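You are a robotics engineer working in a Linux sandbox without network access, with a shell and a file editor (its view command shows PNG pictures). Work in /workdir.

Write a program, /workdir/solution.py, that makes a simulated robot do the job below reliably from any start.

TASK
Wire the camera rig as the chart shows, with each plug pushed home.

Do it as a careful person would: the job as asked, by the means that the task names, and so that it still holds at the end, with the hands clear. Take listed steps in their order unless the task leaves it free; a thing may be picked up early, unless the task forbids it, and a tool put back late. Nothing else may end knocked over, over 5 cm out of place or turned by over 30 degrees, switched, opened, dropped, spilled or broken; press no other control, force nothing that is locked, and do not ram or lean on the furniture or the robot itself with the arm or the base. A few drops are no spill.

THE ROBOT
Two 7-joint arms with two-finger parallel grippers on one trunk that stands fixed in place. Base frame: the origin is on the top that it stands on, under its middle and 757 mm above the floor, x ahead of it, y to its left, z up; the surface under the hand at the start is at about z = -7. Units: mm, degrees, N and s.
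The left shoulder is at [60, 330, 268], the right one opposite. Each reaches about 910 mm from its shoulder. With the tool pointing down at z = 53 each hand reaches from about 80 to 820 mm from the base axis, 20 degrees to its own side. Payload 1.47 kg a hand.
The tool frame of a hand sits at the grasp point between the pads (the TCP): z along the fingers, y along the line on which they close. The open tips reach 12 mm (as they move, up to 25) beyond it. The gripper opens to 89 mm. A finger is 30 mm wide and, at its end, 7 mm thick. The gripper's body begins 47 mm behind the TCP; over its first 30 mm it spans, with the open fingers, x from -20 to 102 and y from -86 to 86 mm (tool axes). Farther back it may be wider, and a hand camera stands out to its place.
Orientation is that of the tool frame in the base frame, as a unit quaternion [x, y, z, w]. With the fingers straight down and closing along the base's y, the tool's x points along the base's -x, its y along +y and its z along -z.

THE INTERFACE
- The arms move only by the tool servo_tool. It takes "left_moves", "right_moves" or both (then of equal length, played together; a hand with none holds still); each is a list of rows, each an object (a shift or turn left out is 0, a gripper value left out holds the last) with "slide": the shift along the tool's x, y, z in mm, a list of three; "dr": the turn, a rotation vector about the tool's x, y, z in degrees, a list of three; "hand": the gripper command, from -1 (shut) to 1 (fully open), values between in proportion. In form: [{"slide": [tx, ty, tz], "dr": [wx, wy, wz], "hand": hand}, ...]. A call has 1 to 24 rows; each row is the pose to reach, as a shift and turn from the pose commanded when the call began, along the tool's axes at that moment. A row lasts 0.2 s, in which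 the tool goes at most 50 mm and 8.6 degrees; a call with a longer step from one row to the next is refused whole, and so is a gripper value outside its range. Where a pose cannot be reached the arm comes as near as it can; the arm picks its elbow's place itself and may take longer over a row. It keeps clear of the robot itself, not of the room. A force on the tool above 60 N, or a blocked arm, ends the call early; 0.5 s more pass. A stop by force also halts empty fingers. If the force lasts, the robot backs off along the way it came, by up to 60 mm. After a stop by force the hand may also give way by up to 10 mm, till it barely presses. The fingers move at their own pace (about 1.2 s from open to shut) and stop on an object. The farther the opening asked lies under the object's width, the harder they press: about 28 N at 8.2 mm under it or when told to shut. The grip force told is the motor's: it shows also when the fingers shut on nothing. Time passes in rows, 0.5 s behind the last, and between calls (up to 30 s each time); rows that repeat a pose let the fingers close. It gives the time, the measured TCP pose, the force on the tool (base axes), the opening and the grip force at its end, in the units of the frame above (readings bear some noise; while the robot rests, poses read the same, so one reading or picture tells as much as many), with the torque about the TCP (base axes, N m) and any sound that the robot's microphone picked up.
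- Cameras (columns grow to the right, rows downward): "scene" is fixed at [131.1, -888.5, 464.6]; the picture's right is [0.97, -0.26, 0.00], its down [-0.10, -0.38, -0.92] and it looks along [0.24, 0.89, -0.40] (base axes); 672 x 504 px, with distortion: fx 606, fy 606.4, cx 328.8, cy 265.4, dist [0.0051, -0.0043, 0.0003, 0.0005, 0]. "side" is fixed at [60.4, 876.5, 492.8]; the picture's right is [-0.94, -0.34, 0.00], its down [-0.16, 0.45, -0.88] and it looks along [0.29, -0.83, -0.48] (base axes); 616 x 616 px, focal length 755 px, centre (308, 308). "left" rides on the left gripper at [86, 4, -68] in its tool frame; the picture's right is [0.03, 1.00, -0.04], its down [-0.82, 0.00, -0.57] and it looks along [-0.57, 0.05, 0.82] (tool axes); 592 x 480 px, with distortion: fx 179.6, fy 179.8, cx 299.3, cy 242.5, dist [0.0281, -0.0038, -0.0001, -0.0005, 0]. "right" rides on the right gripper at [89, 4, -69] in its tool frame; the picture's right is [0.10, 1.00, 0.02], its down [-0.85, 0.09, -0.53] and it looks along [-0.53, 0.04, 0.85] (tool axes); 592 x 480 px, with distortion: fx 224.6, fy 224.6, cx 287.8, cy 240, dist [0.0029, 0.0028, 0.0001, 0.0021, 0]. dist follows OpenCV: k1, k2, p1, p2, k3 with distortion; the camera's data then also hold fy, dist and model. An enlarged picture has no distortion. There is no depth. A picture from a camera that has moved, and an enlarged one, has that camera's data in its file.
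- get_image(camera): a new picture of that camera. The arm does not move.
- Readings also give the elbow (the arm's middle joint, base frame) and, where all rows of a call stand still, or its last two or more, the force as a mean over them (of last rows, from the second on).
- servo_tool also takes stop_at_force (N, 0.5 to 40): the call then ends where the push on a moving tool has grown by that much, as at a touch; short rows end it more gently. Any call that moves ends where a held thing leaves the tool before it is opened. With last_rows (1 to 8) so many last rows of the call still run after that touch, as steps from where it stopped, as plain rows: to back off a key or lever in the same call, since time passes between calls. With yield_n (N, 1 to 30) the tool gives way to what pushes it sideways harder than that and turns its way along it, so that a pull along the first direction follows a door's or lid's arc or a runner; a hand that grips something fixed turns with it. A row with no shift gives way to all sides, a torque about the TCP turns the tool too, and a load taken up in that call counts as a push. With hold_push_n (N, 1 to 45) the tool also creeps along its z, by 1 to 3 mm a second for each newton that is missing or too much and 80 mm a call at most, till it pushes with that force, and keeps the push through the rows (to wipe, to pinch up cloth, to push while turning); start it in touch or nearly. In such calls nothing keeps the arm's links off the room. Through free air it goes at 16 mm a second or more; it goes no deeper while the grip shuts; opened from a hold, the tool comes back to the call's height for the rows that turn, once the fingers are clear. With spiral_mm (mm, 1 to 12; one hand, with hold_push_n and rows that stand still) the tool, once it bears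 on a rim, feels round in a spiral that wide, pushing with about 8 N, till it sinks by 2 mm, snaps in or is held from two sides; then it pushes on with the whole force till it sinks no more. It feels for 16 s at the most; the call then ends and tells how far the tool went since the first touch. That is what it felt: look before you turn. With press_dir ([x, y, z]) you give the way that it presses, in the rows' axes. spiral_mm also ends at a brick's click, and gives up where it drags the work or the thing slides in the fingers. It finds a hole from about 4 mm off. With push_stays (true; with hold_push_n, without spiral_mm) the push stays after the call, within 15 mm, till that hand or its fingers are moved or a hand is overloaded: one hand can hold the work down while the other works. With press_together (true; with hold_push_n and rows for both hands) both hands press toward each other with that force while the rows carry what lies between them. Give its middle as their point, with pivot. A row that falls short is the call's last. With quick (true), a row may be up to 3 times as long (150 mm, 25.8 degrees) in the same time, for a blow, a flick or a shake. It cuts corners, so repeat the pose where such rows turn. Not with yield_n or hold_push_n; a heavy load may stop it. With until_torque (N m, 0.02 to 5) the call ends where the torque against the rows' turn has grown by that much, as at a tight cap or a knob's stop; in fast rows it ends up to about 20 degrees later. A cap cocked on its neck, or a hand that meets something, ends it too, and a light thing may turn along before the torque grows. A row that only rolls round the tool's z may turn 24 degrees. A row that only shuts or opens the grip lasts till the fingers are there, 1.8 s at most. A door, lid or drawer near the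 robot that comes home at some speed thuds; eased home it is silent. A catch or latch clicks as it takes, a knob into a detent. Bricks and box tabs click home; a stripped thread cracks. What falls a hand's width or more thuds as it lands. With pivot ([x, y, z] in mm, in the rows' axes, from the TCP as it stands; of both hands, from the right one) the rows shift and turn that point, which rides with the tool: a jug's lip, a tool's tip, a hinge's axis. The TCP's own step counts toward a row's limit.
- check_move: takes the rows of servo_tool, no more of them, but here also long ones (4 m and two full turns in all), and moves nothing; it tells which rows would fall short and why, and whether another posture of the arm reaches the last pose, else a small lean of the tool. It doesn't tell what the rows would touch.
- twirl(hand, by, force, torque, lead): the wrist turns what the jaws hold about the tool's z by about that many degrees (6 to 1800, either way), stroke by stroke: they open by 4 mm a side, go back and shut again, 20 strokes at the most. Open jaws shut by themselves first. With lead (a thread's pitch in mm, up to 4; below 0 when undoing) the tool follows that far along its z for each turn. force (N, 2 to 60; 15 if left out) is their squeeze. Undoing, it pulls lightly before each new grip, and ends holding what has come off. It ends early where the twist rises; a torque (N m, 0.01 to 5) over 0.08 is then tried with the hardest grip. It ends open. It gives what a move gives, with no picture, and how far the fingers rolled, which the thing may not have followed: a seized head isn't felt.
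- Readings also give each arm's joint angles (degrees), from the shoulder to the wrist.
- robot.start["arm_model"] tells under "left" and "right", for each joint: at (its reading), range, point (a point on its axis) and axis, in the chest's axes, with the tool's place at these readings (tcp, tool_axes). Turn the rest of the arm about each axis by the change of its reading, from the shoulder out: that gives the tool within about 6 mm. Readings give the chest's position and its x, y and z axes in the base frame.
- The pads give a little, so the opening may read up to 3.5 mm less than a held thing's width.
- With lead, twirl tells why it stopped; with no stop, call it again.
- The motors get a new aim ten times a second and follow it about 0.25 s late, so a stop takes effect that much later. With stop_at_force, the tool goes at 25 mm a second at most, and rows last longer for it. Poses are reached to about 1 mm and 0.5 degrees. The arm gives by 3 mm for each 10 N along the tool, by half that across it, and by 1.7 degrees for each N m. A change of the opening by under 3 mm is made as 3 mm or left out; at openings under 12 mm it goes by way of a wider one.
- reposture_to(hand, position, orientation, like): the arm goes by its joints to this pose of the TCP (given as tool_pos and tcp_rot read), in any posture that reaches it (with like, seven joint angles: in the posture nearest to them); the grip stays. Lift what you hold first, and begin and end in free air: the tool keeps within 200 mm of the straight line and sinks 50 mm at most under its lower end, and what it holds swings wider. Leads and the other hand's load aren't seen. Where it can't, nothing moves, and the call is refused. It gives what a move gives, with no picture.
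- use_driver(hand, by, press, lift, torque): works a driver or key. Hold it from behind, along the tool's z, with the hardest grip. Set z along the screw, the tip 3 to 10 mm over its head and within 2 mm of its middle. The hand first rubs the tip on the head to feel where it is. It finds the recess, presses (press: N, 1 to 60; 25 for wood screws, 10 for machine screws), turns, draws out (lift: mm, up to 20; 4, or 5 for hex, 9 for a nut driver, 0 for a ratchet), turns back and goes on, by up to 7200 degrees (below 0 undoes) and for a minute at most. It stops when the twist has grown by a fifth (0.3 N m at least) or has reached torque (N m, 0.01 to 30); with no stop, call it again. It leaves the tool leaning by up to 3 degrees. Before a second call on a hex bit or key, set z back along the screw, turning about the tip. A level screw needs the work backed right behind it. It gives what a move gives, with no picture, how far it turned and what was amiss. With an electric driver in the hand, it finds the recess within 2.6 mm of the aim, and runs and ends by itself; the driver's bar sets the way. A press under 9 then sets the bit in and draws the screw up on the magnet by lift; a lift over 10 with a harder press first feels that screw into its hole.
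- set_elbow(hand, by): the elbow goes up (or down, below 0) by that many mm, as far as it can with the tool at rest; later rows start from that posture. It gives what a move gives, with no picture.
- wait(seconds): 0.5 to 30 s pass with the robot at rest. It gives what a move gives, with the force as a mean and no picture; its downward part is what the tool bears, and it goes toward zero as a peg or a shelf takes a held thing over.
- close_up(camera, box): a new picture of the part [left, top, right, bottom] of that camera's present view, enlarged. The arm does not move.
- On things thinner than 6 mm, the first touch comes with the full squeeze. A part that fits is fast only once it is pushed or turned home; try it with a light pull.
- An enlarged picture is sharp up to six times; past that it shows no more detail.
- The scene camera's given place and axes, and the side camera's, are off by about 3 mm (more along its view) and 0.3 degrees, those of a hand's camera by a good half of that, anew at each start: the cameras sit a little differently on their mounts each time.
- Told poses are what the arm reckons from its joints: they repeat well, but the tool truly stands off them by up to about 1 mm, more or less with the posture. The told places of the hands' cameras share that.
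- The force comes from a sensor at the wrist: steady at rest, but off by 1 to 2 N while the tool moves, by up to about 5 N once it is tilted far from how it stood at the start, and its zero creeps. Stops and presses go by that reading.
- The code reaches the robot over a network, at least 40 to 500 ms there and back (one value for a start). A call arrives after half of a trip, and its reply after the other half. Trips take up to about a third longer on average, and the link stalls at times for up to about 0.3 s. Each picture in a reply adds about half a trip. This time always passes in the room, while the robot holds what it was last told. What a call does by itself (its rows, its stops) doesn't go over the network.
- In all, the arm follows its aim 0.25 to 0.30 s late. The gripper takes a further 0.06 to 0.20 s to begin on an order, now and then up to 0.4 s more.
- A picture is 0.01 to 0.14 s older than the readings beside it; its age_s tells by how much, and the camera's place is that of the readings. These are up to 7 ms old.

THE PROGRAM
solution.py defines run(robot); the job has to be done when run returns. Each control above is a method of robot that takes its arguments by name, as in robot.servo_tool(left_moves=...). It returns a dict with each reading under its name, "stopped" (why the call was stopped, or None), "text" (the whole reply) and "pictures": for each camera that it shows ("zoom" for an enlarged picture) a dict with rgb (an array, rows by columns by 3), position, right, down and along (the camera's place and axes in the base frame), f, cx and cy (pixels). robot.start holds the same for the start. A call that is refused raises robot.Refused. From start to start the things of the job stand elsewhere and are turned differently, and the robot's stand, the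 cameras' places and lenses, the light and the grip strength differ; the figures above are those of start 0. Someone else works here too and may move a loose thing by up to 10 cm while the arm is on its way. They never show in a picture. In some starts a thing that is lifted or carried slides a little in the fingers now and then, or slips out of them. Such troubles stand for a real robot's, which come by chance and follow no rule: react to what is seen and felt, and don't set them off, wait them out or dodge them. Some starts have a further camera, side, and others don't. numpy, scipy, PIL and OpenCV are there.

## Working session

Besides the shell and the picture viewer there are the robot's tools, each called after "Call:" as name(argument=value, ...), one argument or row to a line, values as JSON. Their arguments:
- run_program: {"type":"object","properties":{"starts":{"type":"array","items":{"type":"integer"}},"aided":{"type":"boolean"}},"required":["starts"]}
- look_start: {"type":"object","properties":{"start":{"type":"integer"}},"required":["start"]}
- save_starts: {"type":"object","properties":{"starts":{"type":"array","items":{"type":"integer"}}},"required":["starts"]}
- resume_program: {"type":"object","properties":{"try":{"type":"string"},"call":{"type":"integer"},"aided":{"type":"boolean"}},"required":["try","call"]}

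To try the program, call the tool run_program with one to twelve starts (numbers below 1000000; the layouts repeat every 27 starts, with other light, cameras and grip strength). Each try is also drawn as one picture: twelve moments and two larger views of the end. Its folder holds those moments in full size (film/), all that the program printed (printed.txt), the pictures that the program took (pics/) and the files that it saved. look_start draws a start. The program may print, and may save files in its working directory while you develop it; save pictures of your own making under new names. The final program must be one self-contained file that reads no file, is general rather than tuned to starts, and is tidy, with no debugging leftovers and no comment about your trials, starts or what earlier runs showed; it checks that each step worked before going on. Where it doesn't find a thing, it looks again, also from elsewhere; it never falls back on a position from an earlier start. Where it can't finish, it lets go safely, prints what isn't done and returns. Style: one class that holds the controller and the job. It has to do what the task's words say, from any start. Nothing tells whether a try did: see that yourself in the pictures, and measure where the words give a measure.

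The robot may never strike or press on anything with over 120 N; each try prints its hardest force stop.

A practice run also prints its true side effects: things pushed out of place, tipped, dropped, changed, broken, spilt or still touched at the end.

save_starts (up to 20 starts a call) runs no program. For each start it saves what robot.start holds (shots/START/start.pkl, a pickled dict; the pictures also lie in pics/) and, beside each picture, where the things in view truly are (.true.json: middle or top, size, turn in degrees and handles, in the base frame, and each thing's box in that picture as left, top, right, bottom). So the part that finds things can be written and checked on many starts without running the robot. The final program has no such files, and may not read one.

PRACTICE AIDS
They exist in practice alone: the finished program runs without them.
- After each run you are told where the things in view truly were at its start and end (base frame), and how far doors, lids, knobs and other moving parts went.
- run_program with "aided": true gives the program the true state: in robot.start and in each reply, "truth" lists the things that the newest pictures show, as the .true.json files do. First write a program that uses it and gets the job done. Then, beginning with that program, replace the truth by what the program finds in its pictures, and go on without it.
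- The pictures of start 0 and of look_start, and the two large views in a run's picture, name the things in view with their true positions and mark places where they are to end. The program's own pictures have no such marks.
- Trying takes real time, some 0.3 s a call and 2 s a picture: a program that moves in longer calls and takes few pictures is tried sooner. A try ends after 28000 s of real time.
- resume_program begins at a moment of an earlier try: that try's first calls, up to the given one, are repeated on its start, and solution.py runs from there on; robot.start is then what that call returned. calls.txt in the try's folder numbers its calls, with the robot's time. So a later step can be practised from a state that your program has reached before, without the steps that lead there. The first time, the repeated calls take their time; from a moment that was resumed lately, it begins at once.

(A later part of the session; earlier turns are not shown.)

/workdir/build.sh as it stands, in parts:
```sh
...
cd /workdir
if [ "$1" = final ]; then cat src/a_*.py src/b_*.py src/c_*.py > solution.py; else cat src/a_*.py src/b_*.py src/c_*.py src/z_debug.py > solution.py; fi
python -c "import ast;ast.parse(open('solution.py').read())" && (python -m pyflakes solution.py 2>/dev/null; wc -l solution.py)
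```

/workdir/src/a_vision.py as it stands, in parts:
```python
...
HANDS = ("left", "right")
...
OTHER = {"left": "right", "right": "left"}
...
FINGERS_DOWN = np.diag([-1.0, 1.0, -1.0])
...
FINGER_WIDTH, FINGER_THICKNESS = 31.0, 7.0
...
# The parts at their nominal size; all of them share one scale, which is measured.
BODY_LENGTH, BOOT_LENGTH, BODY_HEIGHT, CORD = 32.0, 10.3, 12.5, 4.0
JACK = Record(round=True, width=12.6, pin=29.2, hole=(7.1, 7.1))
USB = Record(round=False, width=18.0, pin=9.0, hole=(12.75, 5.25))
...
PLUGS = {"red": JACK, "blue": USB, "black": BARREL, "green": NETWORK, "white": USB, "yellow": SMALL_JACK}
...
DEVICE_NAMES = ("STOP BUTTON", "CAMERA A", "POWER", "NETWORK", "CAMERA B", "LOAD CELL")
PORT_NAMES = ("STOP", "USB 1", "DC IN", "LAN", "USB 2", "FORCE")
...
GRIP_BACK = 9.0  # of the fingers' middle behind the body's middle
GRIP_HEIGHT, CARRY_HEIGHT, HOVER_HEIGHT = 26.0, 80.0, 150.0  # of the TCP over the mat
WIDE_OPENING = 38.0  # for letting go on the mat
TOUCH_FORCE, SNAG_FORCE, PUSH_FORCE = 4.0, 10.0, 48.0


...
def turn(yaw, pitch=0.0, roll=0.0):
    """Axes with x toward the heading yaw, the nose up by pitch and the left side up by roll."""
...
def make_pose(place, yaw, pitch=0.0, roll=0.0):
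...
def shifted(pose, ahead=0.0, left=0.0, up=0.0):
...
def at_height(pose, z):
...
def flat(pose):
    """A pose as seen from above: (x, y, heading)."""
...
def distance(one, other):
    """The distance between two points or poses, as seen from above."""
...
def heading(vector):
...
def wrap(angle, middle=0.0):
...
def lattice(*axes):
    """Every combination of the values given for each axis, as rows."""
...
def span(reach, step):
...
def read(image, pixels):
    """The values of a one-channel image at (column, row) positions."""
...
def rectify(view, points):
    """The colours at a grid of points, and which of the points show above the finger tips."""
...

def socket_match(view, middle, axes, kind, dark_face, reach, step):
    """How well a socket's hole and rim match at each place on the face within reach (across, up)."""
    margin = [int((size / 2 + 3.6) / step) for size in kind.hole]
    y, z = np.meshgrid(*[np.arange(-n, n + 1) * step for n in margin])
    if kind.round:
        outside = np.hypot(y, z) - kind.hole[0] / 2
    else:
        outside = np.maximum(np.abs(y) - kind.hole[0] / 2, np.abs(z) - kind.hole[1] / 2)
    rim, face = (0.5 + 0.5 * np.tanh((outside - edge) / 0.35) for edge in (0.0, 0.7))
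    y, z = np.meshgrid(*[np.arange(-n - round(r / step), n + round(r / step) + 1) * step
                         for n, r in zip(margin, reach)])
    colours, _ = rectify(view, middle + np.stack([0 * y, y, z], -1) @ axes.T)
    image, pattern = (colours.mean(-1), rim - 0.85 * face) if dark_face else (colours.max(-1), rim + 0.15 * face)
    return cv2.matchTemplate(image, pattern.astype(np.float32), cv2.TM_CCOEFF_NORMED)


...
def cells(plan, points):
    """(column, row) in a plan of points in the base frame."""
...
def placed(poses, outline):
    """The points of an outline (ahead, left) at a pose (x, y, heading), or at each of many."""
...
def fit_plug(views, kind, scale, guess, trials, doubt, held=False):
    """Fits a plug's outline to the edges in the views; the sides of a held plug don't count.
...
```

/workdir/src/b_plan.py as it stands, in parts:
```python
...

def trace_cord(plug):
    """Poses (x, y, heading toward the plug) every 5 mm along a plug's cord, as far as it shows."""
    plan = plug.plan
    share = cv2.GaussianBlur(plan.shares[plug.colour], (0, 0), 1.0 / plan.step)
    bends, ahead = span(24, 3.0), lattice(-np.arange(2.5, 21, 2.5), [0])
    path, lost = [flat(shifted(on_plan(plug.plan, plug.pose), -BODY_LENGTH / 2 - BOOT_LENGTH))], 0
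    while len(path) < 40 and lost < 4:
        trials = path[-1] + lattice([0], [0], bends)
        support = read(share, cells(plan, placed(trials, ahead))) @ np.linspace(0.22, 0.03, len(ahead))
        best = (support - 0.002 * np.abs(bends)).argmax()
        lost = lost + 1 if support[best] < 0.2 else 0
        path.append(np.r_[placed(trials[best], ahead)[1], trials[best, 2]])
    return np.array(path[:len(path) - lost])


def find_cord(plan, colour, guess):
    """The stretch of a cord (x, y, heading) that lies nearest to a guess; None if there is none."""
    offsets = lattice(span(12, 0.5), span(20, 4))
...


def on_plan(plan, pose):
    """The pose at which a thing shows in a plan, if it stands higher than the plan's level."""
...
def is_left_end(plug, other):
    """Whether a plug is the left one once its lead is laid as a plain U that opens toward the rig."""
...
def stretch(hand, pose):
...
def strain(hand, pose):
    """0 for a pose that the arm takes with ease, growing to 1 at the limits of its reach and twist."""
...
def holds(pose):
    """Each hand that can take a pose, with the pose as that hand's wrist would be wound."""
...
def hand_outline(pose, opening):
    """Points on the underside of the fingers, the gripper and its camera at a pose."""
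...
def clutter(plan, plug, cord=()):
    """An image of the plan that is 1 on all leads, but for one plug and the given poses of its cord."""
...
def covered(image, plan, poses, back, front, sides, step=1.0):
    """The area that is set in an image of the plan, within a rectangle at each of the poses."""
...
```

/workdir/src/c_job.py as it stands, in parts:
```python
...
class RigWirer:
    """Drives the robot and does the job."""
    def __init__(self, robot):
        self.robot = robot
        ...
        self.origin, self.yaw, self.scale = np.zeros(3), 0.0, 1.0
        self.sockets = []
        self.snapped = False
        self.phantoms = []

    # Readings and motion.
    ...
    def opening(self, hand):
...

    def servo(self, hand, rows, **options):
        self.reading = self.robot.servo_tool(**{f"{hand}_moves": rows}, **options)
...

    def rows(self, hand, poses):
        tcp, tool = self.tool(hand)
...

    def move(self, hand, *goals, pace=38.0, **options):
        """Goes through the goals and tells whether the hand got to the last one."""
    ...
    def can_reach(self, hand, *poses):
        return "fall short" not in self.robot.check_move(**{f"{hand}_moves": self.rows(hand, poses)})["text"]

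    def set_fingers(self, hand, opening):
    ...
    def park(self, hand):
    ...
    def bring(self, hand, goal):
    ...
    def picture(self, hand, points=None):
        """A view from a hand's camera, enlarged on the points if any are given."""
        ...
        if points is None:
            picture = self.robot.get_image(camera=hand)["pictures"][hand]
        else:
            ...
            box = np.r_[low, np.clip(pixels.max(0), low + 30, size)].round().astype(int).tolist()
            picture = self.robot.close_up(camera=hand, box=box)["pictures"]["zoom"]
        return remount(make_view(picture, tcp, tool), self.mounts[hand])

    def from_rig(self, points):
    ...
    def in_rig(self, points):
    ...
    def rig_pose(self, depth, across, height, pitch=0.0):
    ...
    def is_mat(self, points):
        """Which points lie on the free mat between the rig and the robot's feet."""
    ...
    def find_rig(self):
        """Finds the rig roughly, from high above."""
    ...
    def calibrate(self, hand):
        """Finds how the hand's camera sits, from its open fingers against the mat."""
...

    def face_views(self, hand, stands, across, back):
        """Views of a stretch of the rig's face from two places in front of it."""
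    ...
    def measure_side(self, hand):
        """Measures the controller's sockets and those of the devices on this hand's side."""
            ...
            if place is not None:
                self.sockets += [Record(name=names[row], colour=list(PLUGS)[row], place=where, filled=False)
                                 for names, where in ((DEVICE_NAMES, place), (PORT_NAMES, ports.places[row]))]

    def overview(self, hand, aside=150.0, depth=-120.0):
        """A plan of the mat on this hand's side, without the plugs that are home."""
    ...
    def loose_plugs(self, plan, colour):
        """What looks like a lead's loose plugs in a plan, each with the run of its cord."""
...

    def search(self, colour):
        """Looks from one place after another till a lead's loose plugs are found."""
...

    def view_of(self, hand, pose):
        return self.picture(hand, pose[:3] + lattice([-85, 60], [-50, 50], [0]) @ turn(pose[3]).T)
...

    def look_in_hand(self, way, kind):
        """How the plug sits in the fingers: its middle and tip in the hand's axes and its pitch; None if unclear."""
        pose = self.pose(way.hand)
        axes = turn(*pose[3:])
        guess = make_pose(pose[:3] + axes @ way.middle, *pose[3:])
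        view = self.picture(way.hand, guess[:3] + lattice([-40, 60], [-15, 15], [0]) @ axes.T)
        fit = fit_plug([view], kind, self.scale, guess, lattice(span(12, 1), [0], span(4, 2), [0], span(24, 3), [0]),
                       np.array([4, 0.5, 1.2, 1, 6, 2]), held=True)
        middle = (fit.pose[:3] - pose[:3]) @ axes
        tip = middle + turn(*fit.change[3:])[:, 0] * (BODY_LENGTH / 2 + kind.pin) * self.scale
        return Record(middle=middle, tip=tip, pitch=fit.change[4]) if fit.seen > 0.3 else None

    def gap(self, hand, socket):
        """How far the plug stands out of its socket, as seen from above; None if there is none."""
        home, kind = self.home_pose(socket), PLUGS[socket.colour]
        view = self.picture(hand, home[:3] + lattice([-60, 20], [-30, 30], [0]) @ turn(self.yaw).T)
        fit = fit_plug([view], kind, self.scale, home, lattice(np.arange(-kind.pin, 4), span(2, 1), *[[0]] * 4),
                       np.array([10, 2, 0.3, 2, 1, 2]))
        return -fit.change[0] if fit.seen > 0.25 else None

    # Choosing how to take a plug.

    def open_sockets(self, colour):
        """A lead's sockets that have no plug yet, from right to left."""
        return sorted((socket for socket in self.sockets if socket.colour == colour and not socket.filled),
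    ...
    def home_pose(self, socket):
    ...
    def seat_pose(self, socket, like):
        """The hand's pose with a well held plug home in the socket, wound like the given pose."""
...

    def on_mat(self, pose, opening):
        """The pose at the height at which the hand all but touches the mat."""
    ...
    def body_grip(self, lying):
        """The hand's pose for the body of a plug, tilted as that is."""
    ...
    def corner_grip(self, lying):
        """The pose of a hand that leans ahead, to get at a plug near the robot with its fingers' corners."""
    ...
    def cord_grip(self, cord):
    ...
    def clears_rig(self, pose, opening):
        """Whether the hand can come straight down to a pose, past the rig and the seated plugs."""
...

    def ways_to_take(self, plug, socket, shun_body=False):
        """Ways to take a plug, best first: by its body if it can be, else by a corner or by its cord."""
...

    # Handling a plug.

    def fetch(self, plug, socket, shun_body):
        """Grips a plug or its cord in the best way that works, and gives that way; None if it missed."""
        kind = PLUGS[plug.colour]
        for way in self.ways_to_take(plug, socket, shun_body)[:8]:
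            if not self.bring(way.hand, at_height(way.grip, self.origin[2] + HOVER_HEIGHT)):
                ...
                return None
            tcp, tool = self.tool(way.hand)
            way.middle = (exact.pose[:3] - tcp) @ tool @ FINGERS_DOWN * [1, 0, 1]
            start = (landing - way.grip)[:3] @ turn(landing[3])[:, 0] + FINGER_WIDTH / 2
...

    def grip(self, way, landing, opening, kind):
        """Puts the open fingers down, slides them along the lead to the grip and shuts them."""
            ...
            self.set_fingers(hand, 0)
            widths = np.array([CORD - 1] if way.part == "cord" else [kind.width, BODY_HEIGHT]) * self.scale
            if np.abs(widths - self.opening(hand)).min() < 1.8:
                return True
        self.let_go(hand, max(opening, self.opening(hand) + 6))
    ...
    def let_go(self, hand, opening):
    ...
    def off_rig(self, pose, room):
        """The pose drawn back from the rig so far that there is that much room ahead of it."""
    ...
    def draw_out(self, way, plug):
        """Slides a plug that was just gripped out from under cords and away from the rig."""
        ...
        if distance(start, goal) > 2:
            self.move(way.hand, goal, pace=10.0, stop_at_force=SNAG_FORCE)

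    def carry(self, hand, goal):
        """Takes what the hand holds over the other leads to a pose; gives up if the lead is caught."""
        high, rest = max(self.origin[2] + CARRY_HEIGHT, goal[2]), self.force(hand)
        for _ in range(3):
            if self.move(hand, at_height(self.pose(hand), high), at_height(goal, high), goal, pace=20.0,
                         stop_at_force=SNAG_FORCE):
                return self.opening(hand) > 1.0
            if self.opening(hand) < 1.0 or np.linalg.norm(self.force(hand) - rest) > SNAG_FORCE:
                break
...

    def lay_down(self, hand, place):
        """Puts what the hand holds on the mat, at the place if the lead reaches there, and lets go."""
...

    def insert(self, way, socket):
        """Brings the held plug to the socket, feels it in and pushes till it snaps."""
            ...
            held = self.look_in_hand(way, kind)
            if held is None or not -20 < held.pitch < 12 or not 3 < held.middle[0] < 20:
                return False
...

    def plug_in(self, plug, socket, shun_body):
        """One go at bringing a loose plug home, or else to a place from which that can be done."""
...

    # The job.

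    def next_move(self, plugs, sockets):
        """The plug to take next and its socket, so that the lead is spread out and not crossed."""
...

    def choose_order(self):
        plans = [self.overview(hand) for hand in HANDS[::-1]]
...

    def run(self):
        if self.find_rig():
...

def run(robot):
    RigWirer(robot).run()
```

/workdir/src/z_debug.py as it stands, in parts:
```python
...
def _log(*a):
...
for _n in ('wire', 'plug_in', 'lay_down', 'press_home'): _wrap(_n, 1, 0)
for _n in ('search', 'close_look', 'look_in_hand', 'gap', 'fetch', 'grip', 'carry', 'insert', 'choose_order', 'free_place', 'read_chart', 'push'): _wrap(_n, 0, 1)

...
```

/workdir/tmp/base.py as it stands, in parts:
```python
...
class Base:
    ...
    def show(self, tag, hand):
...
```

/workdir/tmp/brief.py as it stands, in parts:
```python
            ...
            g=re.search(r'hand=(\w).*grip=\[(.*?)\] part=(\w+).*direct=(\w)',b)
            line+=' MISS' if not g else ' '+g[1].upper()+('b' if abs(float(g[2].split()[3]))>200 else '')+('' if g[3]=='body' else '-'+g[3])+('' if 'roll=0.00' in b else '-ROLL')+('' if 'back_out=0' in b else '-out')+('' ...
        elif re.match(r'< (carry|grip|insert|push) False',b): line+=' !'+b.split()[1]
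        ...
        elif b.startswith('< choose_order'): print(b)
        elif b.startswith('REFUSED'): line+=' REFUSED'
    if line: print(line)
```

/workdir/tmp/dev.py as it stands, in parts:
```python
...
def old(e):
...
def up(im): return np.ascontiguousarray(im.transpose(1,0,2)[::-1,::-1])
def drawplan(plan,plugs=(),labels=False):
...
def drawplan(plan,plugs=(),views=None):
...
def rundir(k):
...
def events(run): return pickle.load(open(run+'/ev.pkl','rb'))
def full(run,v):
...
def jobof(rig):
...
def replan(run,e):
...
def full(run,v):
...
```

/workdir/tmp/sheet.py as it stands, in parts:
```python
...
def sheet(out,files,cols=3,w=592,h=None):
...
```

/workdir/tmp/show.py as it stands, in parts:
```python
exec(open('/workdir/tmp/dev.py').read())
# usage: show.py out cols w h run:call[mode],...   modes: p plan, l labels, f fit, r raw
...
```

View /workdir/tmp/a.png

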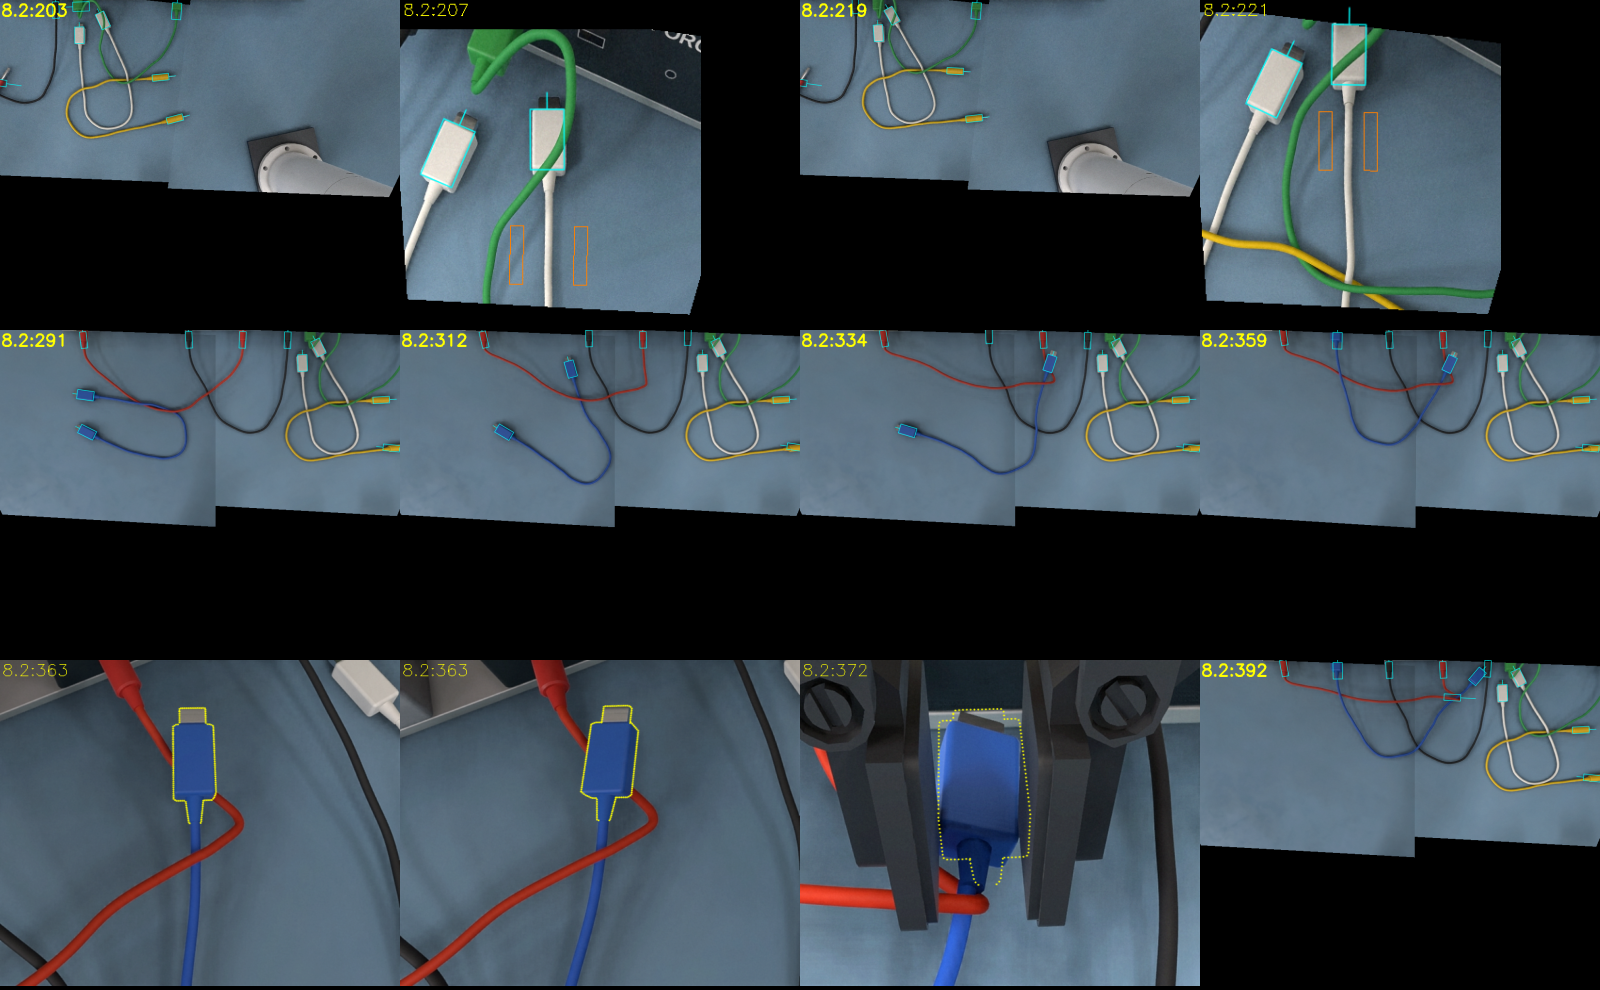

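```bash
cd /workdir && python tmp/show.py a 4 340 300 8.1:340c,351f 8.2:479c,487f,414c,500c 8.0:297c,313c
```

```text
(no output)
```

View /workdir/tmp/a.png

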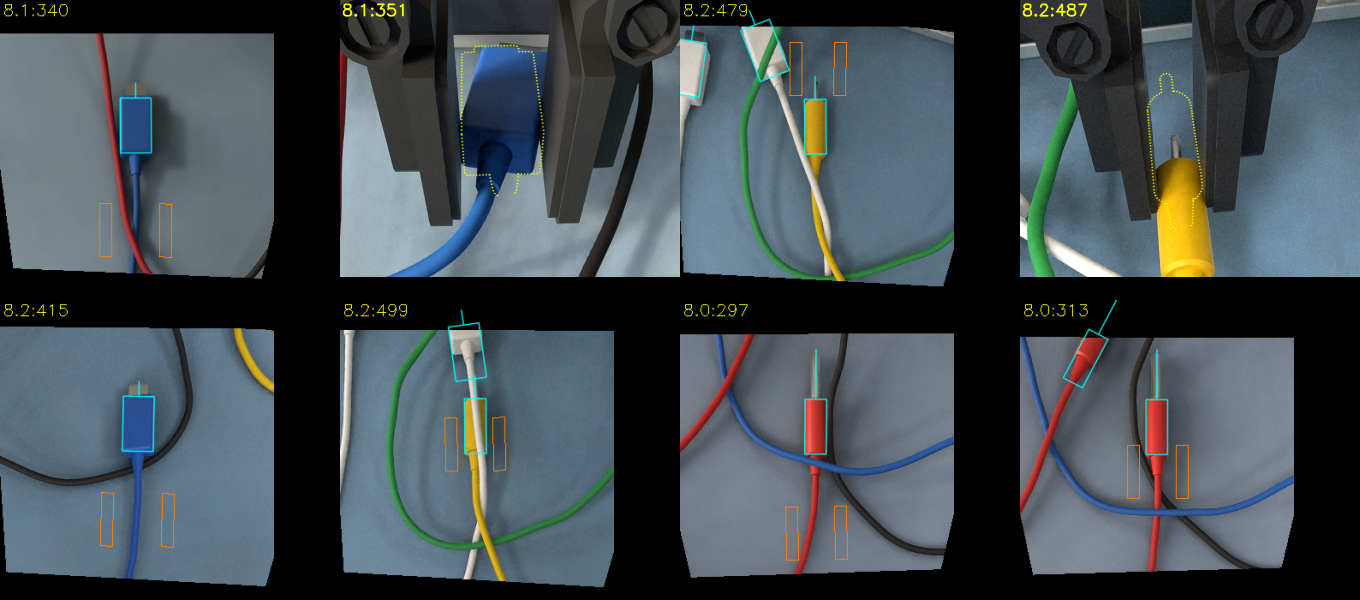

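```bash
cd /workdir && head -24 runs/008_start0/calls.txt | cut -c1-60 | tr '\n' ';'; python tmp/show.py a 3 520 420 8.0:3r 8.2:4r 8.3:3r
```

```text
1 1.5 s servo_tool;2 3.1 s servo_tool;3 3.2 s get_image;4 3.4 s get_image;5 6.2 s servo_tool;6 6.3 s close_up;7 8.4 s servo_tool;8 8.5 s close_up;9 11.7 s servo_tool;10 14.2 s servo_tool;11 14.3 s close_up;12 15.8 s servo_tool;13 15.9 s close_up;14 18.2 s servo_tool;15 18.3 s close_up;16 19.7 s servo_tool;17 19.8 s close_up;18 22.7 s servo_tool;19 27.2 s servo_tool;20 27.3 s close_up;21 28.6 s servo_tool;22 28.7 s close_up;23 31.1 s servo_tool;24 31.2 s close_up;
```

View /workdir/tmp/a.png

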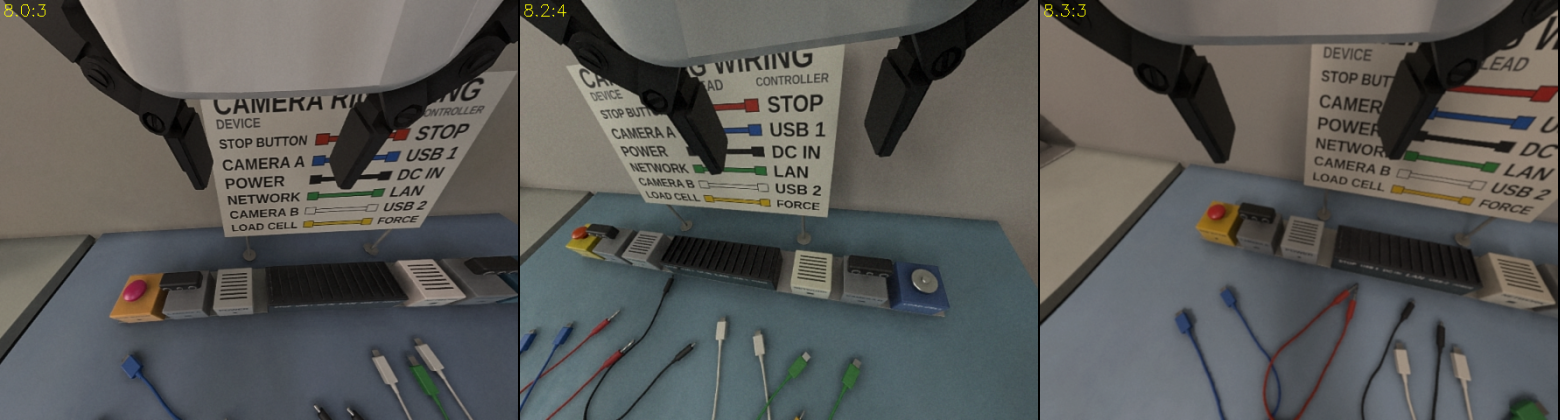

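```bash
cd /workdir && cp -r src tmp/src_008 && python - <<'E'
import re
def sub(path, old, new, count=1):
    s=open(path).read()
    assert s.count(old)>=1, old
    open(path,'w').write(s.replace(old,new,count))
def between(path, a, b, new):
    s=open(path).read(); i=s.index(a); j=s.index(b,i) if b else len(s)
    open(path,'w').write(s[:i]+new+s[j:])
A,B,C='src/a_vision.py','src/b_plan.py','src/c_job.py'

sub(A,'''BODY_LENGTH, BOOT_LENGTH, BODY_HEIGHT, CORD = 32.0, 10.3, 12.5, 4.0
''','''BODY_LENGTH, BOOT_LENGTH, BODY_HEIGHT = 32.0, 10.3, 12.5
CORD, CORD_LENGTH = 4.0, 400.0
''')
sub(A,'''TOUCH_FORCE, SNAG_FORCE, PUSH_FORCE = 4.0, 10.0, 48.0
''','''TOUCH_FORCE, DRAG_FORCE, SNAG_FORCE, PUSH_FORCE = 4.0, 6.0, 10.0, 48.0
CORD_STEP = 5.0  # between the points of a traced cord
''')
sub(A,'''def socket_match(''','''def chart_colours(view, strip):
    """The leads' colours in the chart's rows, from a strip of points down its middle; None if unclear."""
    colours, _ = rectify(view, strip)
    r, g, b = np.log((colours + 8.0) / (np.median(colours, axis=(0, 1)) + 8.0)).mean(1).T
    red, blue, yellow = (ndimage.gaussian_filter1d(tint, 2) for tint in (r - g, b - r + b - g, g - b + r - b))
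    top, bottom = red.argmax(), (yellow - 2 * red).argmax()
    if min(red[top], blue.max(), yellow[bottom]) < 0.3 or bottom <= top:
        return None
    row = round(5 * (blue.argmax() - top) / (bottom - top))
    upper, lower = ("blue", "white") if row == 1 else ("white", "blue")
    return ("red", upper, "black", "green", lower, "yellow") if row in (1, 4) else None


def socket_match(''')

between(B,'def trace_cord(plug):','def find_cord(','''def follow(plan, share, start, length):
    """Poses (x, y, heading) along a cord, backward from a start, as far as it shows."""
    bends, behind = span(24, 3.0), lattice(-CORD_STEP * np.arange(0.5, 4.1, 0.5), [0])
    path, lost = [start], 0
    while len(path) * CORD_STEP < length and lost < 4:
        trials = path[-1] + lattice([0], [0], bends)
        support = read(share, cells(plan, placed(trials, behind))) @ np.linspace(0.22, 0.03, len(behind))
        best = (support - 0.002 * np.abs(bends)).argmax()
        lost = lost + 1 if support[best] < 0.2 else 0
        path.append(np.r_[placed(trials[best], behind)[1], trials[best, 2]])
    return np.array(path[:len(path) - lost])


def trace_cord(plug):
    """Poses (x, y, heading toward the plug) along the half of a cord that is next to a plug."""
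    share = cv2.GaussianBlur(plug.plan.shares[plug.colour], (0, 0), 1.0 / plug.plan.step)
    start = shifted(on_plan(plug.plan, plug.pose), -BODY_LENGTH / 2 - BOOT_LENGTH)
    return follow(plug.plan, share, flat(start), CORD_LENGTH / 2)


def cord_ends(plan, colour):
    """The two ends of the longest run of a cord in a plan, as stand-ins for plugs that don't show."""
    share = cv2.GaussianBlur(plan.shares[colour], (0, 0), 1.0 / plan.step)
    seeds, longest, about = plan.points[share > 0.7][:, :2], [], [0, 0, 180]
    for seed in seeds[::len(seeds) // 30 + 1]:
        trials = np.r_[seed, 0] + lattice([0], [0], np.arange(0, 180, 6))
        start = trials[read(share, cells(plan, placed(trials, lattice(span(14, 2), [0])))).sum(1).argmax()]
        run = np.vstack([follow(plan, share, start + about, CORD_LENGTH)[:0:-1] - about,
                         follow(plan, share, start, CORD_LENGTH)])
        longest = max(longest, run, key=len)
    return [Record(colour=colour, pose=make_pose([*run[0, :2], plan.corner[2]], wrap(run[0, 2])), score=0.0,
                   plan=plan, cord=run[5:45]) for run in ((longest, longest[::-1] + about) if len(longest) > 15 else ())]


def buried(plug):
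    """How far behind a plug's middle its lead runs under other ones."""
    body = lattice(np.arange(BODY_LENGTH / 2, -BODY_LENGTH / 2 - BOOT_LENGTH, -CORD_STEP / 2), [0])
    points = np.vstack([placed(flat(plug.pose), body), *placed(plug.cord[:28], lattice([0, -CORD_STEP / 2], [0]))])
    shares = {colour: read(share, cells(plug.plan, points)) for colour, share in plug.plan.shares.items()}
    own = shares.pop(plug.colour)
    return np.flatnonzero(np.max(list(shares.values()), axis=0) > own + 0.3) * CORD_STEP / 2 - BODY_LENGTH / 2


''')
sub(B,'''            for way in'''[:0],'')

sub(C,'''        self.sockets = []
        self.snapped = False
        self.phantoms = []
''','''        self.colours = ()
        self.sockets = []
        self.phantoms = []
        self.snapped = False
        self.pops = 0
''')
between(C,'    def servo(self','    def rows(self','''    def ask(self, control, **arguments):
        """Calls one of the robot's controls and listens for plugs that go home or come out."""
        reply = getattr(self.robot, control)(**arguments)
        sounds = " ".join(line for line in reply["text"].splitlines() if line.startswith("heard"))
        self.snapped = sounds.rfind("snap") > sounds.rfind("pop") or self.snapped
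        self.pops += sounds.count("pop")
        return reply

    def servo(self, hand, rows, **options):
        self.reading = self.ask("servo_tool", **{f"{hand}_moves": rows}, **options)

''')
sub(C,'self.robot.check_move(**{','self.ask("check_move", **{')
sub(C,'self.robot.get_image(camera=hand)','self.ask("get_image", camera=hand)')
sub(C,'self.robot.close_up(camera=hand','self.ask("close_up", camera=hand')
sub(C,'''    def face_views(''','''    def read_chart(self):
        """Reads which lead goes in which row, through the open fingers."""
        strip = np.array([[[80 + 0.35 * z, y, z] for y in span(16, 2)] for z in np.arange(400, 125, -1.5)])
        for depth, height in ((-90, 290), (-140, 250)):
            for hand in HANDS:
                self.bring(hand, self.rig_pose(depth, 0, height, 25))
                points = self.from_rig(strip)
                self.colours = chart_colours(self.picture(hand, points.reshape(-1, 3)), points)
                if self.colours:
                    return True
        return False

    def face_views(''')
sub(C,'colour=list(PLUGS)[row]','colour=self.colours[row]')

between(C,'    def search(self','    def view_of(','''    def hidden_plugs(self, plan, colour):
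        """Stand-ins for a lead's loose plugs, at those ends of its cord that lead to no filled socket."""
        seated = [on_plan(plan, self.home_pose(socket)) for socket in self.sockets
                  if socket.colour == colour and socket.filled]
        ends = sorted(cord_ends(plan, colour), key=lambda end: -sum(distance(end.pose, pose) for pose in seated))
        return ends[:2 - len(seated)]

    def search(self, colour):
        """Looks from one place after another till a lead's loose plugs are found, or else an end of its cord."""
        sockets, plugs, plans = self.open_sockets(colour), [], []
        near = "left" if self.in_rig(sockets[0].place)[1] > 0 else "right"
        for aside, depth in ((150, -120), (40, -220), (380, -100)):
            for hand in (near, OTHER[near]):
                plans.append(self.overview(hand, aside, depth))
                for plug in self.loose_plugs(plans[-1], colour):
                    if all(distance(old.pose, plug.pose) > 11 or old.score < plug.score for old in plugs):
                        plugs = [old for old in plugs if distance(old.pose, plug.pose) > 11] + [plug]
                plugs = sorted(plugs, key=lambda plug: -plug.score)[:len(sockets)]
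                if len(plugs) == len(sockets) and plugs[-1].score > 0.95:
                    return plugs
            if plugs:
                return plugs
        ends = [end for plan in plans for end in self.hidden_plugs(plan, colour)]
        return sorted(ends, key=lambda end: -self.in_rig(end.pose[:3])[0] - CORD_STEP * len(end.cord))[:1]

''')
between(C,'    def look_in_hand(','    # Choosing how','''    def look_in_hand(self, way, kind):
        """The held plug's tip in the hand's axes, and its pitch; None if it doesn't sit well."""
        pose = self.pose(way.hand)
        axes = turn(*pose[3:])
        guess = make_pose(pose[:3] + axes @ way.middle, *pose[3:])
        view = self.picture(way.hand, guess[:3] + lattice([-40, 60], [-15, 15], [0]) @ axes.T)
        fit = fit_plug([view], kind, self.scale, guess, lattice(span(14, 1), [0], span(4, 2), [0], span(24, 3), [0]),
                       np.array([4, 0.5, 1.2, 1, 6, 2]), held=True)
        middle, pitch = (fit.pose[:3] - pose[:3]) @ axes, fit.change[4]
        tip = middle + turn(*fit.change[3:])[:, 0] * (BODY_LENGTH / 2 + kind.pin) * self.scale
        well = fit.seen > 0.35 and -20 < pitch < 12 and 3 < middle[0] < 20 and self.has(way.hand, kind.width)
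        return Record(tip=tip, pitch=pitch) if well else None

    def gap(self, socket):
        """How far a plug stands out of its socket, as seen from above; None if it doesn't show."""
        home, kind = self.home_pose(socket), PLUGS[socket.colour]
        hand, seat = self.hand_for(socket)
        self.bring(hand, at_height(seat, self.origin[2] + HOVER_HEIGHT))
        view = self.picture(hand, home[:3] + lattice([-60, 20], [-30, 30], [0]) @ turn(self.yaw).T)
        fit = fit_plug([view], kind, self.scale, home, lattice(np.arange(-kind.pin, 4), span(2, 1), *[[0]] * 4),
                       np.array([10, 2, 0.3, 2, 1, 2]))
        return -fit.change[0] if fit.seen > 0.2 else None

''')
sub(C,'''    def ask(self''','''    def has(self, hand, *widths):
        """Whether the fingers have stopped on something of one of these widths."""
        return any(abs(self.opening(hand) - width * self.scale) < 1.8 for width in widths)

    def ask(self''')
sub(C,'''    def on_mat(self''','''    def hand_for(self, socket):
        """The hand on a socket's side of the rig, and its pose for the plug in that socket."""
        return "left" if socket.place[1] > 0 else "right", self.seat_pose(socket, self.home_pose(socket))

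    def on_mat(self''')

between(C,'    def ways_to_take(','    # Handling a plug','''    def ways_to_take(self, plug, socket, failures=0):
        """Ways to take a plug, best first: by its body, by a corner, or by its cord to get it into the clear."""
        grips = [(0, self.body_grip(plug.pose), "body", 0), (4, self.corner_grip(plug.pose), "corner", 0)]
        strangers, under = clutter(plug.plan, plug, plug.cord), buried(plug)
        hemmed_in = len(under) or covered(strangers, plug.plan, flat(plug.pose), -30, 20, (-20, 20)) > 30
        stuck = failures > (0 if hemmed_in else 1)
        for k in range(4, min(len(plug.cord), 36), 2):
            behind = BODY_LENGTH / 2 + BOOT_LENGTH + k * CORD_STEP
            cost = 7 + behind / 50 + covered(strangers, plug.plan, plug.cord[k], -18, 18, (-17, 17)) / 40
            cost += stuck * (3 * (behind < max(under, default=0) + 20) - 13)
            grips.append((cost, self.cord_grip(plug.cord[k]), "cord", behind))
        ways = []
        for cost, grip, part, behind in grips if plug.score else grips[2:]:
            passed = under[under < behind]
            back_out = passed.max() + BODY_LENGTH + PLUGS[plug.colour].pin if len(passed) else 0
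            for hand, pose in holds(grip) if self.clears_rig(grip, PLUGS[plug.colour].width + 4) else []:
                onward = strain(hand, self.seat_pose(socket, pose))
                direct = part == "body" and onward <= 1
                effort = strain(hand, pose) + abs(pose[3]) / 900 + stretch(hand, pose) / 1000
                ways.append(Record(hand=hand, grip=pose, part=part, direct=direct, roll=0.0, back_out=back_out,
                                   behind=behind, drag=behind > 70 or not plug.score,
                                   cost=cost + effort + (onward if direct else 2.5)))
        return sorted(ways, key=lambda way: way.cost)

    def places_for(self, way, plug, socket):
        """Places (x, y, heading) to which a plug might be carried or dragged, and what each one costs."""
        if way.drag:
            lengths, bends = lattice(np.arange(30, 220, 15), span(45, 15)).T
            bearings = np.radians(heading(way.grip - plug.pose) + bends)
            places = flat(plug.pose) + np.c_[np.cos(bearings), np.sin(bearings), 0 * bends] * lengths[:, None]
            extra = lengths - max(way.back_out, 60 if plug.score else 130)
            costs = np.maximum(-3 * extra, 0.4 * extra) + np.abs(bends)
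        else:
            spots = self.from_rig(lattice(np.arange(-255, -70, 20), np.arange(-460, 461, 20), [0]))
            places = np.concatenate([np.c_[spots[:, :2], np.full(len(spots), self.yaw + off)] for off in (0, -30, 30)])
            costs = 0.4 * np.abs(np.linalg.norm(places[:, :2] - plug.pose[:2], axis=1) - 80)
            costs += np.abs(places[:, 2] - self.yaw) + 0.5 * np.linalg.norm(places[:, :2] - socket.place[:2], axis=1)
        costs += covered(clutter(plug.plan, plug, plug.cord), plug.plan, places, -40, 30, (-30, 30), 2.0)
        return places, costs + 3 * np.maximum(0, self.in_rig(places)[:, 0] + 75) + 500 * ~self.is_mat(places)

    def free_place(self, way, plug, socket):
        """A pose in which the hand leaves the plug in the clear, for a grip that reaches the socket."""
        places, costs = self.places_for(way, plug, socket)
        offset = (way.grip - plug.pose)[:3] @ turn(plug.pose[3])
        anchors = [other.place for other in self.sockets if other.colour == plug.colour and other.filled]
        best = Record(cost=np.inf, pose=way.grip)
        for k in np.argsort(costs)[:600]:
            if costs[k] >= best.cost:
                break
            lying = make_pose([*places[k, :2], plug.pose[2]], places[k, 2])
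            pose = make_pose(lying[:3] + turn(lying[3]) @ offset, way.grip[3] + wrap(lying[3] - plug.pose[3]),
                             way.grip[4] * (way.part == "corner"), way.roll)
            pose = self.on_mat(pose, WIDE_OPENING)
            onward = any(strain(hand, grip) < 0.5 and strain(hand, self.seat_pose(socket, grip)) <= 1
                         for hand, grip in holds(self.body_grip(lying)))
            cost = costs[k] + (0 if onward else 150 if way.drag else 600)
            slack = all(distance(pose, anchor) < CORD_LENGTH - way.behind for anchor in anchors)
            if cost < best.cost and slack and strain(way.hand, pose) < 0.8 and self.clears_rig(pose, WIDE_OPENING):
                best = Record(cost=cost, pose=pose)
        return best.pose

''')
sub(C,'def fetch(self, plug, socket, shun_body)','def fetch(self, plug, socket, failures)')
sub(C,'self.ways_to_take(plug, socket, shun_body)','self.ways_to_take(plug, socket, failures)')
between(C,'            tcp, tool = self.tool(way.hand)\n            way.middle','    def grip(','''            if way.part != "cord":
                tcp, tool = self.tool(way.hand)
                way.middle = (exact.pose[:3] - tcp) @ tool @ FINGERS_DOWN * [1, 0, 1]
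                start = (landing - way.grip)[:3] @ turn(landing[3])[:, 0] + FINGER_WIDTH / 2
                end = max(GRIP_BACK + BODY_LENGTH / 2 + kind.pin, start)
                crossed = covered(clutter(plan, exact, cord), plan, flat(way.grip), start, end, (-16, 16)) > 40
                way.back_out = kind.pin + 18 if crossed and way.part == "body" else 0
                if not self.has(way.hand, kind.width):
                    way.direct, way.roll = False, -50 * np.sign(exact.pose[5])
            return way
        return None

''')
sub(C,'''            widths = np.array([CORD - 1] if way.part == "cord" else [kind.width, BODY_HEIGHT]) * self.scale
            if np.abs(widths - self.opening(hand)).min() < 1.8:
''','''            if self.has(hand, CORD) if way.part == "cord" else self.has(hand, kind.width, BODY_HEIGHT):
''')
sub(C,'self.move(way.hand, goal, pace=10.0, stop_at_force=SNAG_FORCE)','self.move(way.hand, goal, pace=10.0, stop_at_force=DRAG_FORCE)')
between(C,'    def lay_down(','    def insert(','''    def lay_down(self, hand, *places):
        """Puts what the hand holds on the mat, at the first of the places that the lead reaches, and lets go."""
        if self.is_holding(hand):
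            any(self.carry(hand, shifted(place, up=12)) or not self.is_holding(hand) for place in places)
        if self.is_holding(hand):
            pose = self.off_rig(self.pose(hand), 75)
            self.move(hand, pose, shifted(self.on_mat(pose, WIDE_OPENING), up=1.5), pace=4.0, stop_at_force=SNAG_FORCE)
        self.let_go(hand, WIDE_OPENING)

    def push(self, hand, socket, line):
        """Pushes along a pose's line step by step, giving way to side forces, till the plug snaps home."""
        rest, axes = self.force(hand), turn(self.yaw)
        for _ in range(30):
            force, pose = self.force(hand) - rest, self.pose(hand)
            room = ((socket.place - hand_outline(pose, 0)[:35]) @ axes)[:, 0].min()
            astray = np.linalg.norm(((pose - line)[:3] @ axes)[1:]) > 7
            if self.snapped or -force[0] > PUSH_FORCE or room < 2.5 or astray or not self.is_holding(hand):
                break
            step = np.clip(force * [0, 0.12, 0.3], -2, 2) + [3.0 if -force[0] < 30 else 2.0, 0, 0]
            self.servo(hand, self.rows(hand, [make_pose(pose[:3] + axes @ step, *line[3:])]))
        for _ in range(3):
            force = self.force(hand) - rest
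            if np.linalg.norm(force) > 6:
                step = force * [0.22, 0.12, 0.25] + [0, 0, 0.08 * force[0]]
                self.servo(hand, self.rows(hand, [make_pose(self.pose(hand)[:3] + axes @ step, *line[3:])]))
        return self.snapped

''')
sub(C,'''    def has(self''','''    def is_holding(self, hand):
        return self.opening(hand) > 1.0 and self.reading[f"{hand}_gripper_force"] > 8.0

    def has(self''')
sub(C,'return self.opening(hand) > 1.0\n            if self.opening(hand) < 1.0 or','return self.is_holding(hand)\n            if not self.is_holding(hand) or')
sub(C,'if held is None or not -20 < held.pitch < 12 or not 3 < held.middle[0] < 20:','if held is None:')
between(C,'    def plug_in(','    # The job.','''    def plug_in(self, plug, socket, failures):
        """One go at bringing a loose plug home, or to a place from which that can be done; False if it fails."""
        way = self.fetch(plug, socket, failures)
        if way is None:
            return False
        if way.drag:
            self.move(way.hand, shifted(self.free_place(way, plug, socket), up=5), pace=10.0, stop_at_force=DRAG_FORCE)
            self.let_go(way.hand, 20)
            return True
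        self.draw_out(way, plug)
        start = self.pose(way.hand)
        if way.direct and self.insert(way, socket):
            socket.filled = True
            self.let_go(way.hand, PLUGS[plug.colour].width + 10)
        else:
            self.lay_down(way.hand, self.free_place(way, plug, socket), start)
        return socket.filled or not way.direct

    def press_home(self, socket, gap):
        """Feels whether a plug is still in its socket and pushes it; True if it was found loose or gone."""
        (hand, seat), width = self.hand_for(socket), PLUGS[socket.colour].width
        grip, self.snapped = shifted(seat, -max(gap, 0)), False
        self.bring(hand, at_height(grip, self.origin[2] + HOVER_HEIGHT))
        self.set_fingers(hand, width + 10)
        self.move(hand, shifted(grip, up=30))
        self.move(hand, grip, pace=3.0, stop_at_force=DRAG_FORCE)
        if self.pose(hand)[2] < grip[2] + 4:
            self.set_fingers(hand, 0)
            socket.filled = self.opening(hand) > width - 4
            if self.has(hand, width):
                self.push(hand, socket, grip)
        self.let_go(hand, width + 10)
        return self.snapped or not socket.filled

    def check_plugs(self):
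        """Looks at each plug that went home, and feels for those that may have come loose."""
        gaps = [(self.gap(socket), socket) for socket in sorted(self.sockets, key=lambda socket: socket.place[1])
                if socket.filled]
        for gap, socket in sorted(gaps, key=lambda pair: -np.inf if pair[0] is None else -pair[0]):
            if gap is None or gap > 4 or self.pops > 0:
                self.pops -= self.press_home(socket, gap or 0.0)
        self.pops = 0

''')
between(C,'    def next_move(','    def choose_order(','''    def next_move(self, plugs, sockets, second_best):
        """The plug to take next and its socket, so that the lead is spread out and not crossed."""
        if len(plugs) < 2:
            return plugs[0], min(sockets, key=lambda socket: distance(socket.place, plugs[0].pose))
        right, left = plugs[::-1] if is_left_end(*plugs) else plugs

        def cost(plug, socket, other, side):
            apart = side * (self.in_rig(socket.place) - self.in_rig(other.pose[:3]))[1]
            effort = min((way.cost for way in self.ways_to_take(plug, socket)), default=30)
            return 12 * effort - min(apart, 130) + 0.2 * max(0, distance(socket.place, other.pose) - 250)

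        moves = sorted([(right, sockets[0], left, -1), (left, sockets[1], right, 1)], key=lambda move: cost(*move))
        return moves[second_best][:2]

    def wire(self, colour):
        """Brings both plugs of a lead home, in a few goes each."""
        self.phantoms, goes = [], []
        while len(goes) < 7 and self.open_sockets(colour):
            plugs = self.search(colour)
            if not plugs:
                return
            plug, socket = self.next_move(plugs, self.open_sockets(colour), len(goes) in (3, 4))
            worked = self.plug_in(plug, socket, goes.count(False) if goes and not goes[-1] else 0)
            goes = [] if socket.filled and not self.pops else goes + [worked]
            if self.pops:
                self.check_plugs()

''')
between(C,'    def run(self):',None,'''    def survey(self):
        """Finds the rig, reads the chart and measures the sockets."""
        if self.find_rig():
            for hand in HANDS:
                self.calibrate(hand)
            for hand in HANDS if self.read_chart() else ():
                self.measure_side(hand)

    def clear_hands(self):
        """Puts down whatever the hands hold and takes them aside."""
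        for hand in HANDS:
            if self.is_holding(hand) and not self.snapped:
                self.lay_down(hand)
            elif self.pose(hand)[2] < self.origin[2] + CARRY_HEIGHT:
                self.let_go(hand, self.opening(hand) + 10)
            self.park(hand)

    def guarded(self, step, *arguments):
        """Does a step of the job; if the robot refuses it or a picture makes no sense, it clears the hands."""
        try:
            return step(*arguments)
        except (self.robot.Refused, ArithmeticError, LookupError, ValueError, cv2.error) as error:
            print(f"A step was broken off: {error}")
            return None if step == self.clear_hands else self.guarded(self.clear_hands)

    def run(self):
        self.guarded(self.survey)
        order = (self.guarded(self.choose_order) or self.colours) if self.sockets else ()
        for _ in range(4):
            for colour in order:
                self.guarded(self.wire, colour)
            self.guarded(self.check_plugs)
            if all(socket.filled for socket in self.sockets):
                break
        self.guarded(self.clear_hands)
        done = [socket.name for socket in self.sockets if socket.filled]
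        missing = [name for name in DEVICE_NAMES + PORT_NAMES if name not in done]
        print(f"Not done: no plug is home in {', '.join(missing)}." if missing else "All twelve plugs are home.")


def run(robot):
    RigWirer(robot).run()
''')
sub(C,'''        way = self.fetch(plug, socket, failures)
''','''        self.snapped = False
        way = self.fetch(plug, socket, failures)
''')
sub(C,'''        self.snapped = False
        for _ in range(3):
            held''','''        for _ in range(3):
            held''')
Z='src/z_debug.py'
sub(Z,"'read_chart', 'push')","'read_chart', 'push', 'hidden_plugs', 'check_plugs')")
sub(Z,"def run(robot):","""_guarded = RigWirer.guarded
def _g(self, step, *a):
    if step == self.clear_hands: return _guarded(self, step, *a)
    def traced(*a):
        try: return step(*a)
        except Exception: _log('EXC', _tb.format_exc()); raise
    return _guarded(self, traced, *a)
RigWirer.guarded = _g

def run(robot):""")
sub('tmp/brief.py',"('' if g[4]=='T' else '-reloc')","('-drag' if 'drag=T' in b else '' if g[4]=='T' else '-reloc')")
sub('tmp/brief.py',"elif b.startswith('REFUSED'): line+=' REFUSED'","elif b.startswith(('REFUSED','EXC')): line+=' '+b[:7]")
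E
./build.sh; grep -h "heard" runs/008*/log.txt | sed 's/.*heard/heard/' | cut -c1-40 | sort | uniq -c
cat > tmp/t16.py <<'E'
exec(open('/workdir/tmp/dev.py').read())
ims=[]
for k,calls in (('8.2',[(138,'white'),(174,'white'),(203,'white'),(312,'blue'),(392,'blue'),(475,'yellow'),(495,'white'),(90,'black')]),('8.0',[(293,'red'),(336,'red'),(228,'white')]),('8.1',[(336,'blue')])):
    run=rundir(k); E=events(run)
    for n,col in calls:
        es=sorted((e for e in E if e['tag']=='plan' and e['where']=='overview' and n-6<e['call']<=n),key=lambda e:-e['call'])
        for e in es:
            plan,V=replan(run,e); j=jobof(e['rig'])
            if n==174: [s for s in j.sockets if s.name=='USB 2'][0].filled=True
            P=j.loose_plugs(plan,col)
            if P: break
        t=time.time(); H=j.hidden_plugs(plan,col); t=time.time()-t
        im=drawplan(plan,H,V); so=j.open_sockets(col)
        for p in (H[:1] if n in(174,495,90) else P[:1]):
            w=j.ways_to_take(p,so[0],1)[0]; t1=time.time(); pl=j.free_place(w,p,so[0])
            print(k,n,col,len(P),'buried',buried(p),w.part,w.hand,round(w.behind),'out',round(w.back_out),w.drag,round(w.cost,1),(pl-w.grip)[:4],round(t,2),round(time.time()-t1,2))
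            a,b=[tuple(cells(plan,q).astype(int).tolist()) for q in (w.grip,pl)]
            cv2.arrowedLine(im,a,b,(0,128,255),2); cv2.circle(im,tuple(cells(plan,p.pose).astype(int).tolist()),5,(255,0,255),-1)
        ims.append(up(im))
sheet('/workdir/tmp/a.png',ims,3,520,270)
E
python tmp/t16.py
```

```text
1456 solution.py
      1 heard: pop stopped in row 3 (right hand)
     35 heard: snap
      5 heard: snap stopped in row 3 (left hand)
      7 heard: snap stopped in row 3 (right hand
8.2 138 white 2 buried [] cord right 46 out 0 False -2.1 [-56.86 -43.66   1.   -23.95] 0.18 0.08
8.2 174 white 1 buried [  6.5   9.   69.   71.5 164. ] cord right 196 out 205 True 0.9 [0. 0. 0. 0.] 0.16 0.08
8.2 203 white 2 buried [104.  106.5] cord left 136 out 148 True -0.4 [-148.94  -17.76    1.      0.  ] 0.16 0.01
8.2 312 blue 2 buried [59.  61.5 64. ] cord left 96 out 105 True -1.2 [-104.29  -12.16    1.      0.  ] 0.19 0.01
8.2 392 blue 1 buried [61.5 64. ] cord right 96 out 105 True -0.9 [-76.33  72.1    1.     0.  ] 0.18 0.01
8.2 475 yellow 1 buried [31.5 34.  36.5 39. ] cord right 136 out 84 True -0.4 [-13.17 -43.03   1.     0.  ] 0.19 0.03
8.2 495 white 2 buried [] cord right 66 out 0 True -1.7 [-147.82  -25.48    1.      0.  ] 0.17 0.01
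8.2 90 black 2 buried [] cord left 56 out 0 True 11.1 [-134.5   -11.55    1.      0.  ] 0.18 0.01
8.0 293 red 2 buried [] body left 0 out 0 False 0.3 [  6.48 -80.82   0.     3.51] 0.1 0.06
8.0 336 red 1 buried [] cord left 46 out 0 False -1.5 [ -1.55 114.97   1.     9.51] 0.19 0.06
8.0 228 white 1 buried [] cord right 46 out 0 False -2.1 [-56.66 -28.94   1.   -37.33] 0.16 0.06
8.1 336 blue 2 buried [71.5 74.  76.5] cord left 116 out 118 True -0.8 [-106.84  -82.53    1.      0.  ] 0.18 0.01
```

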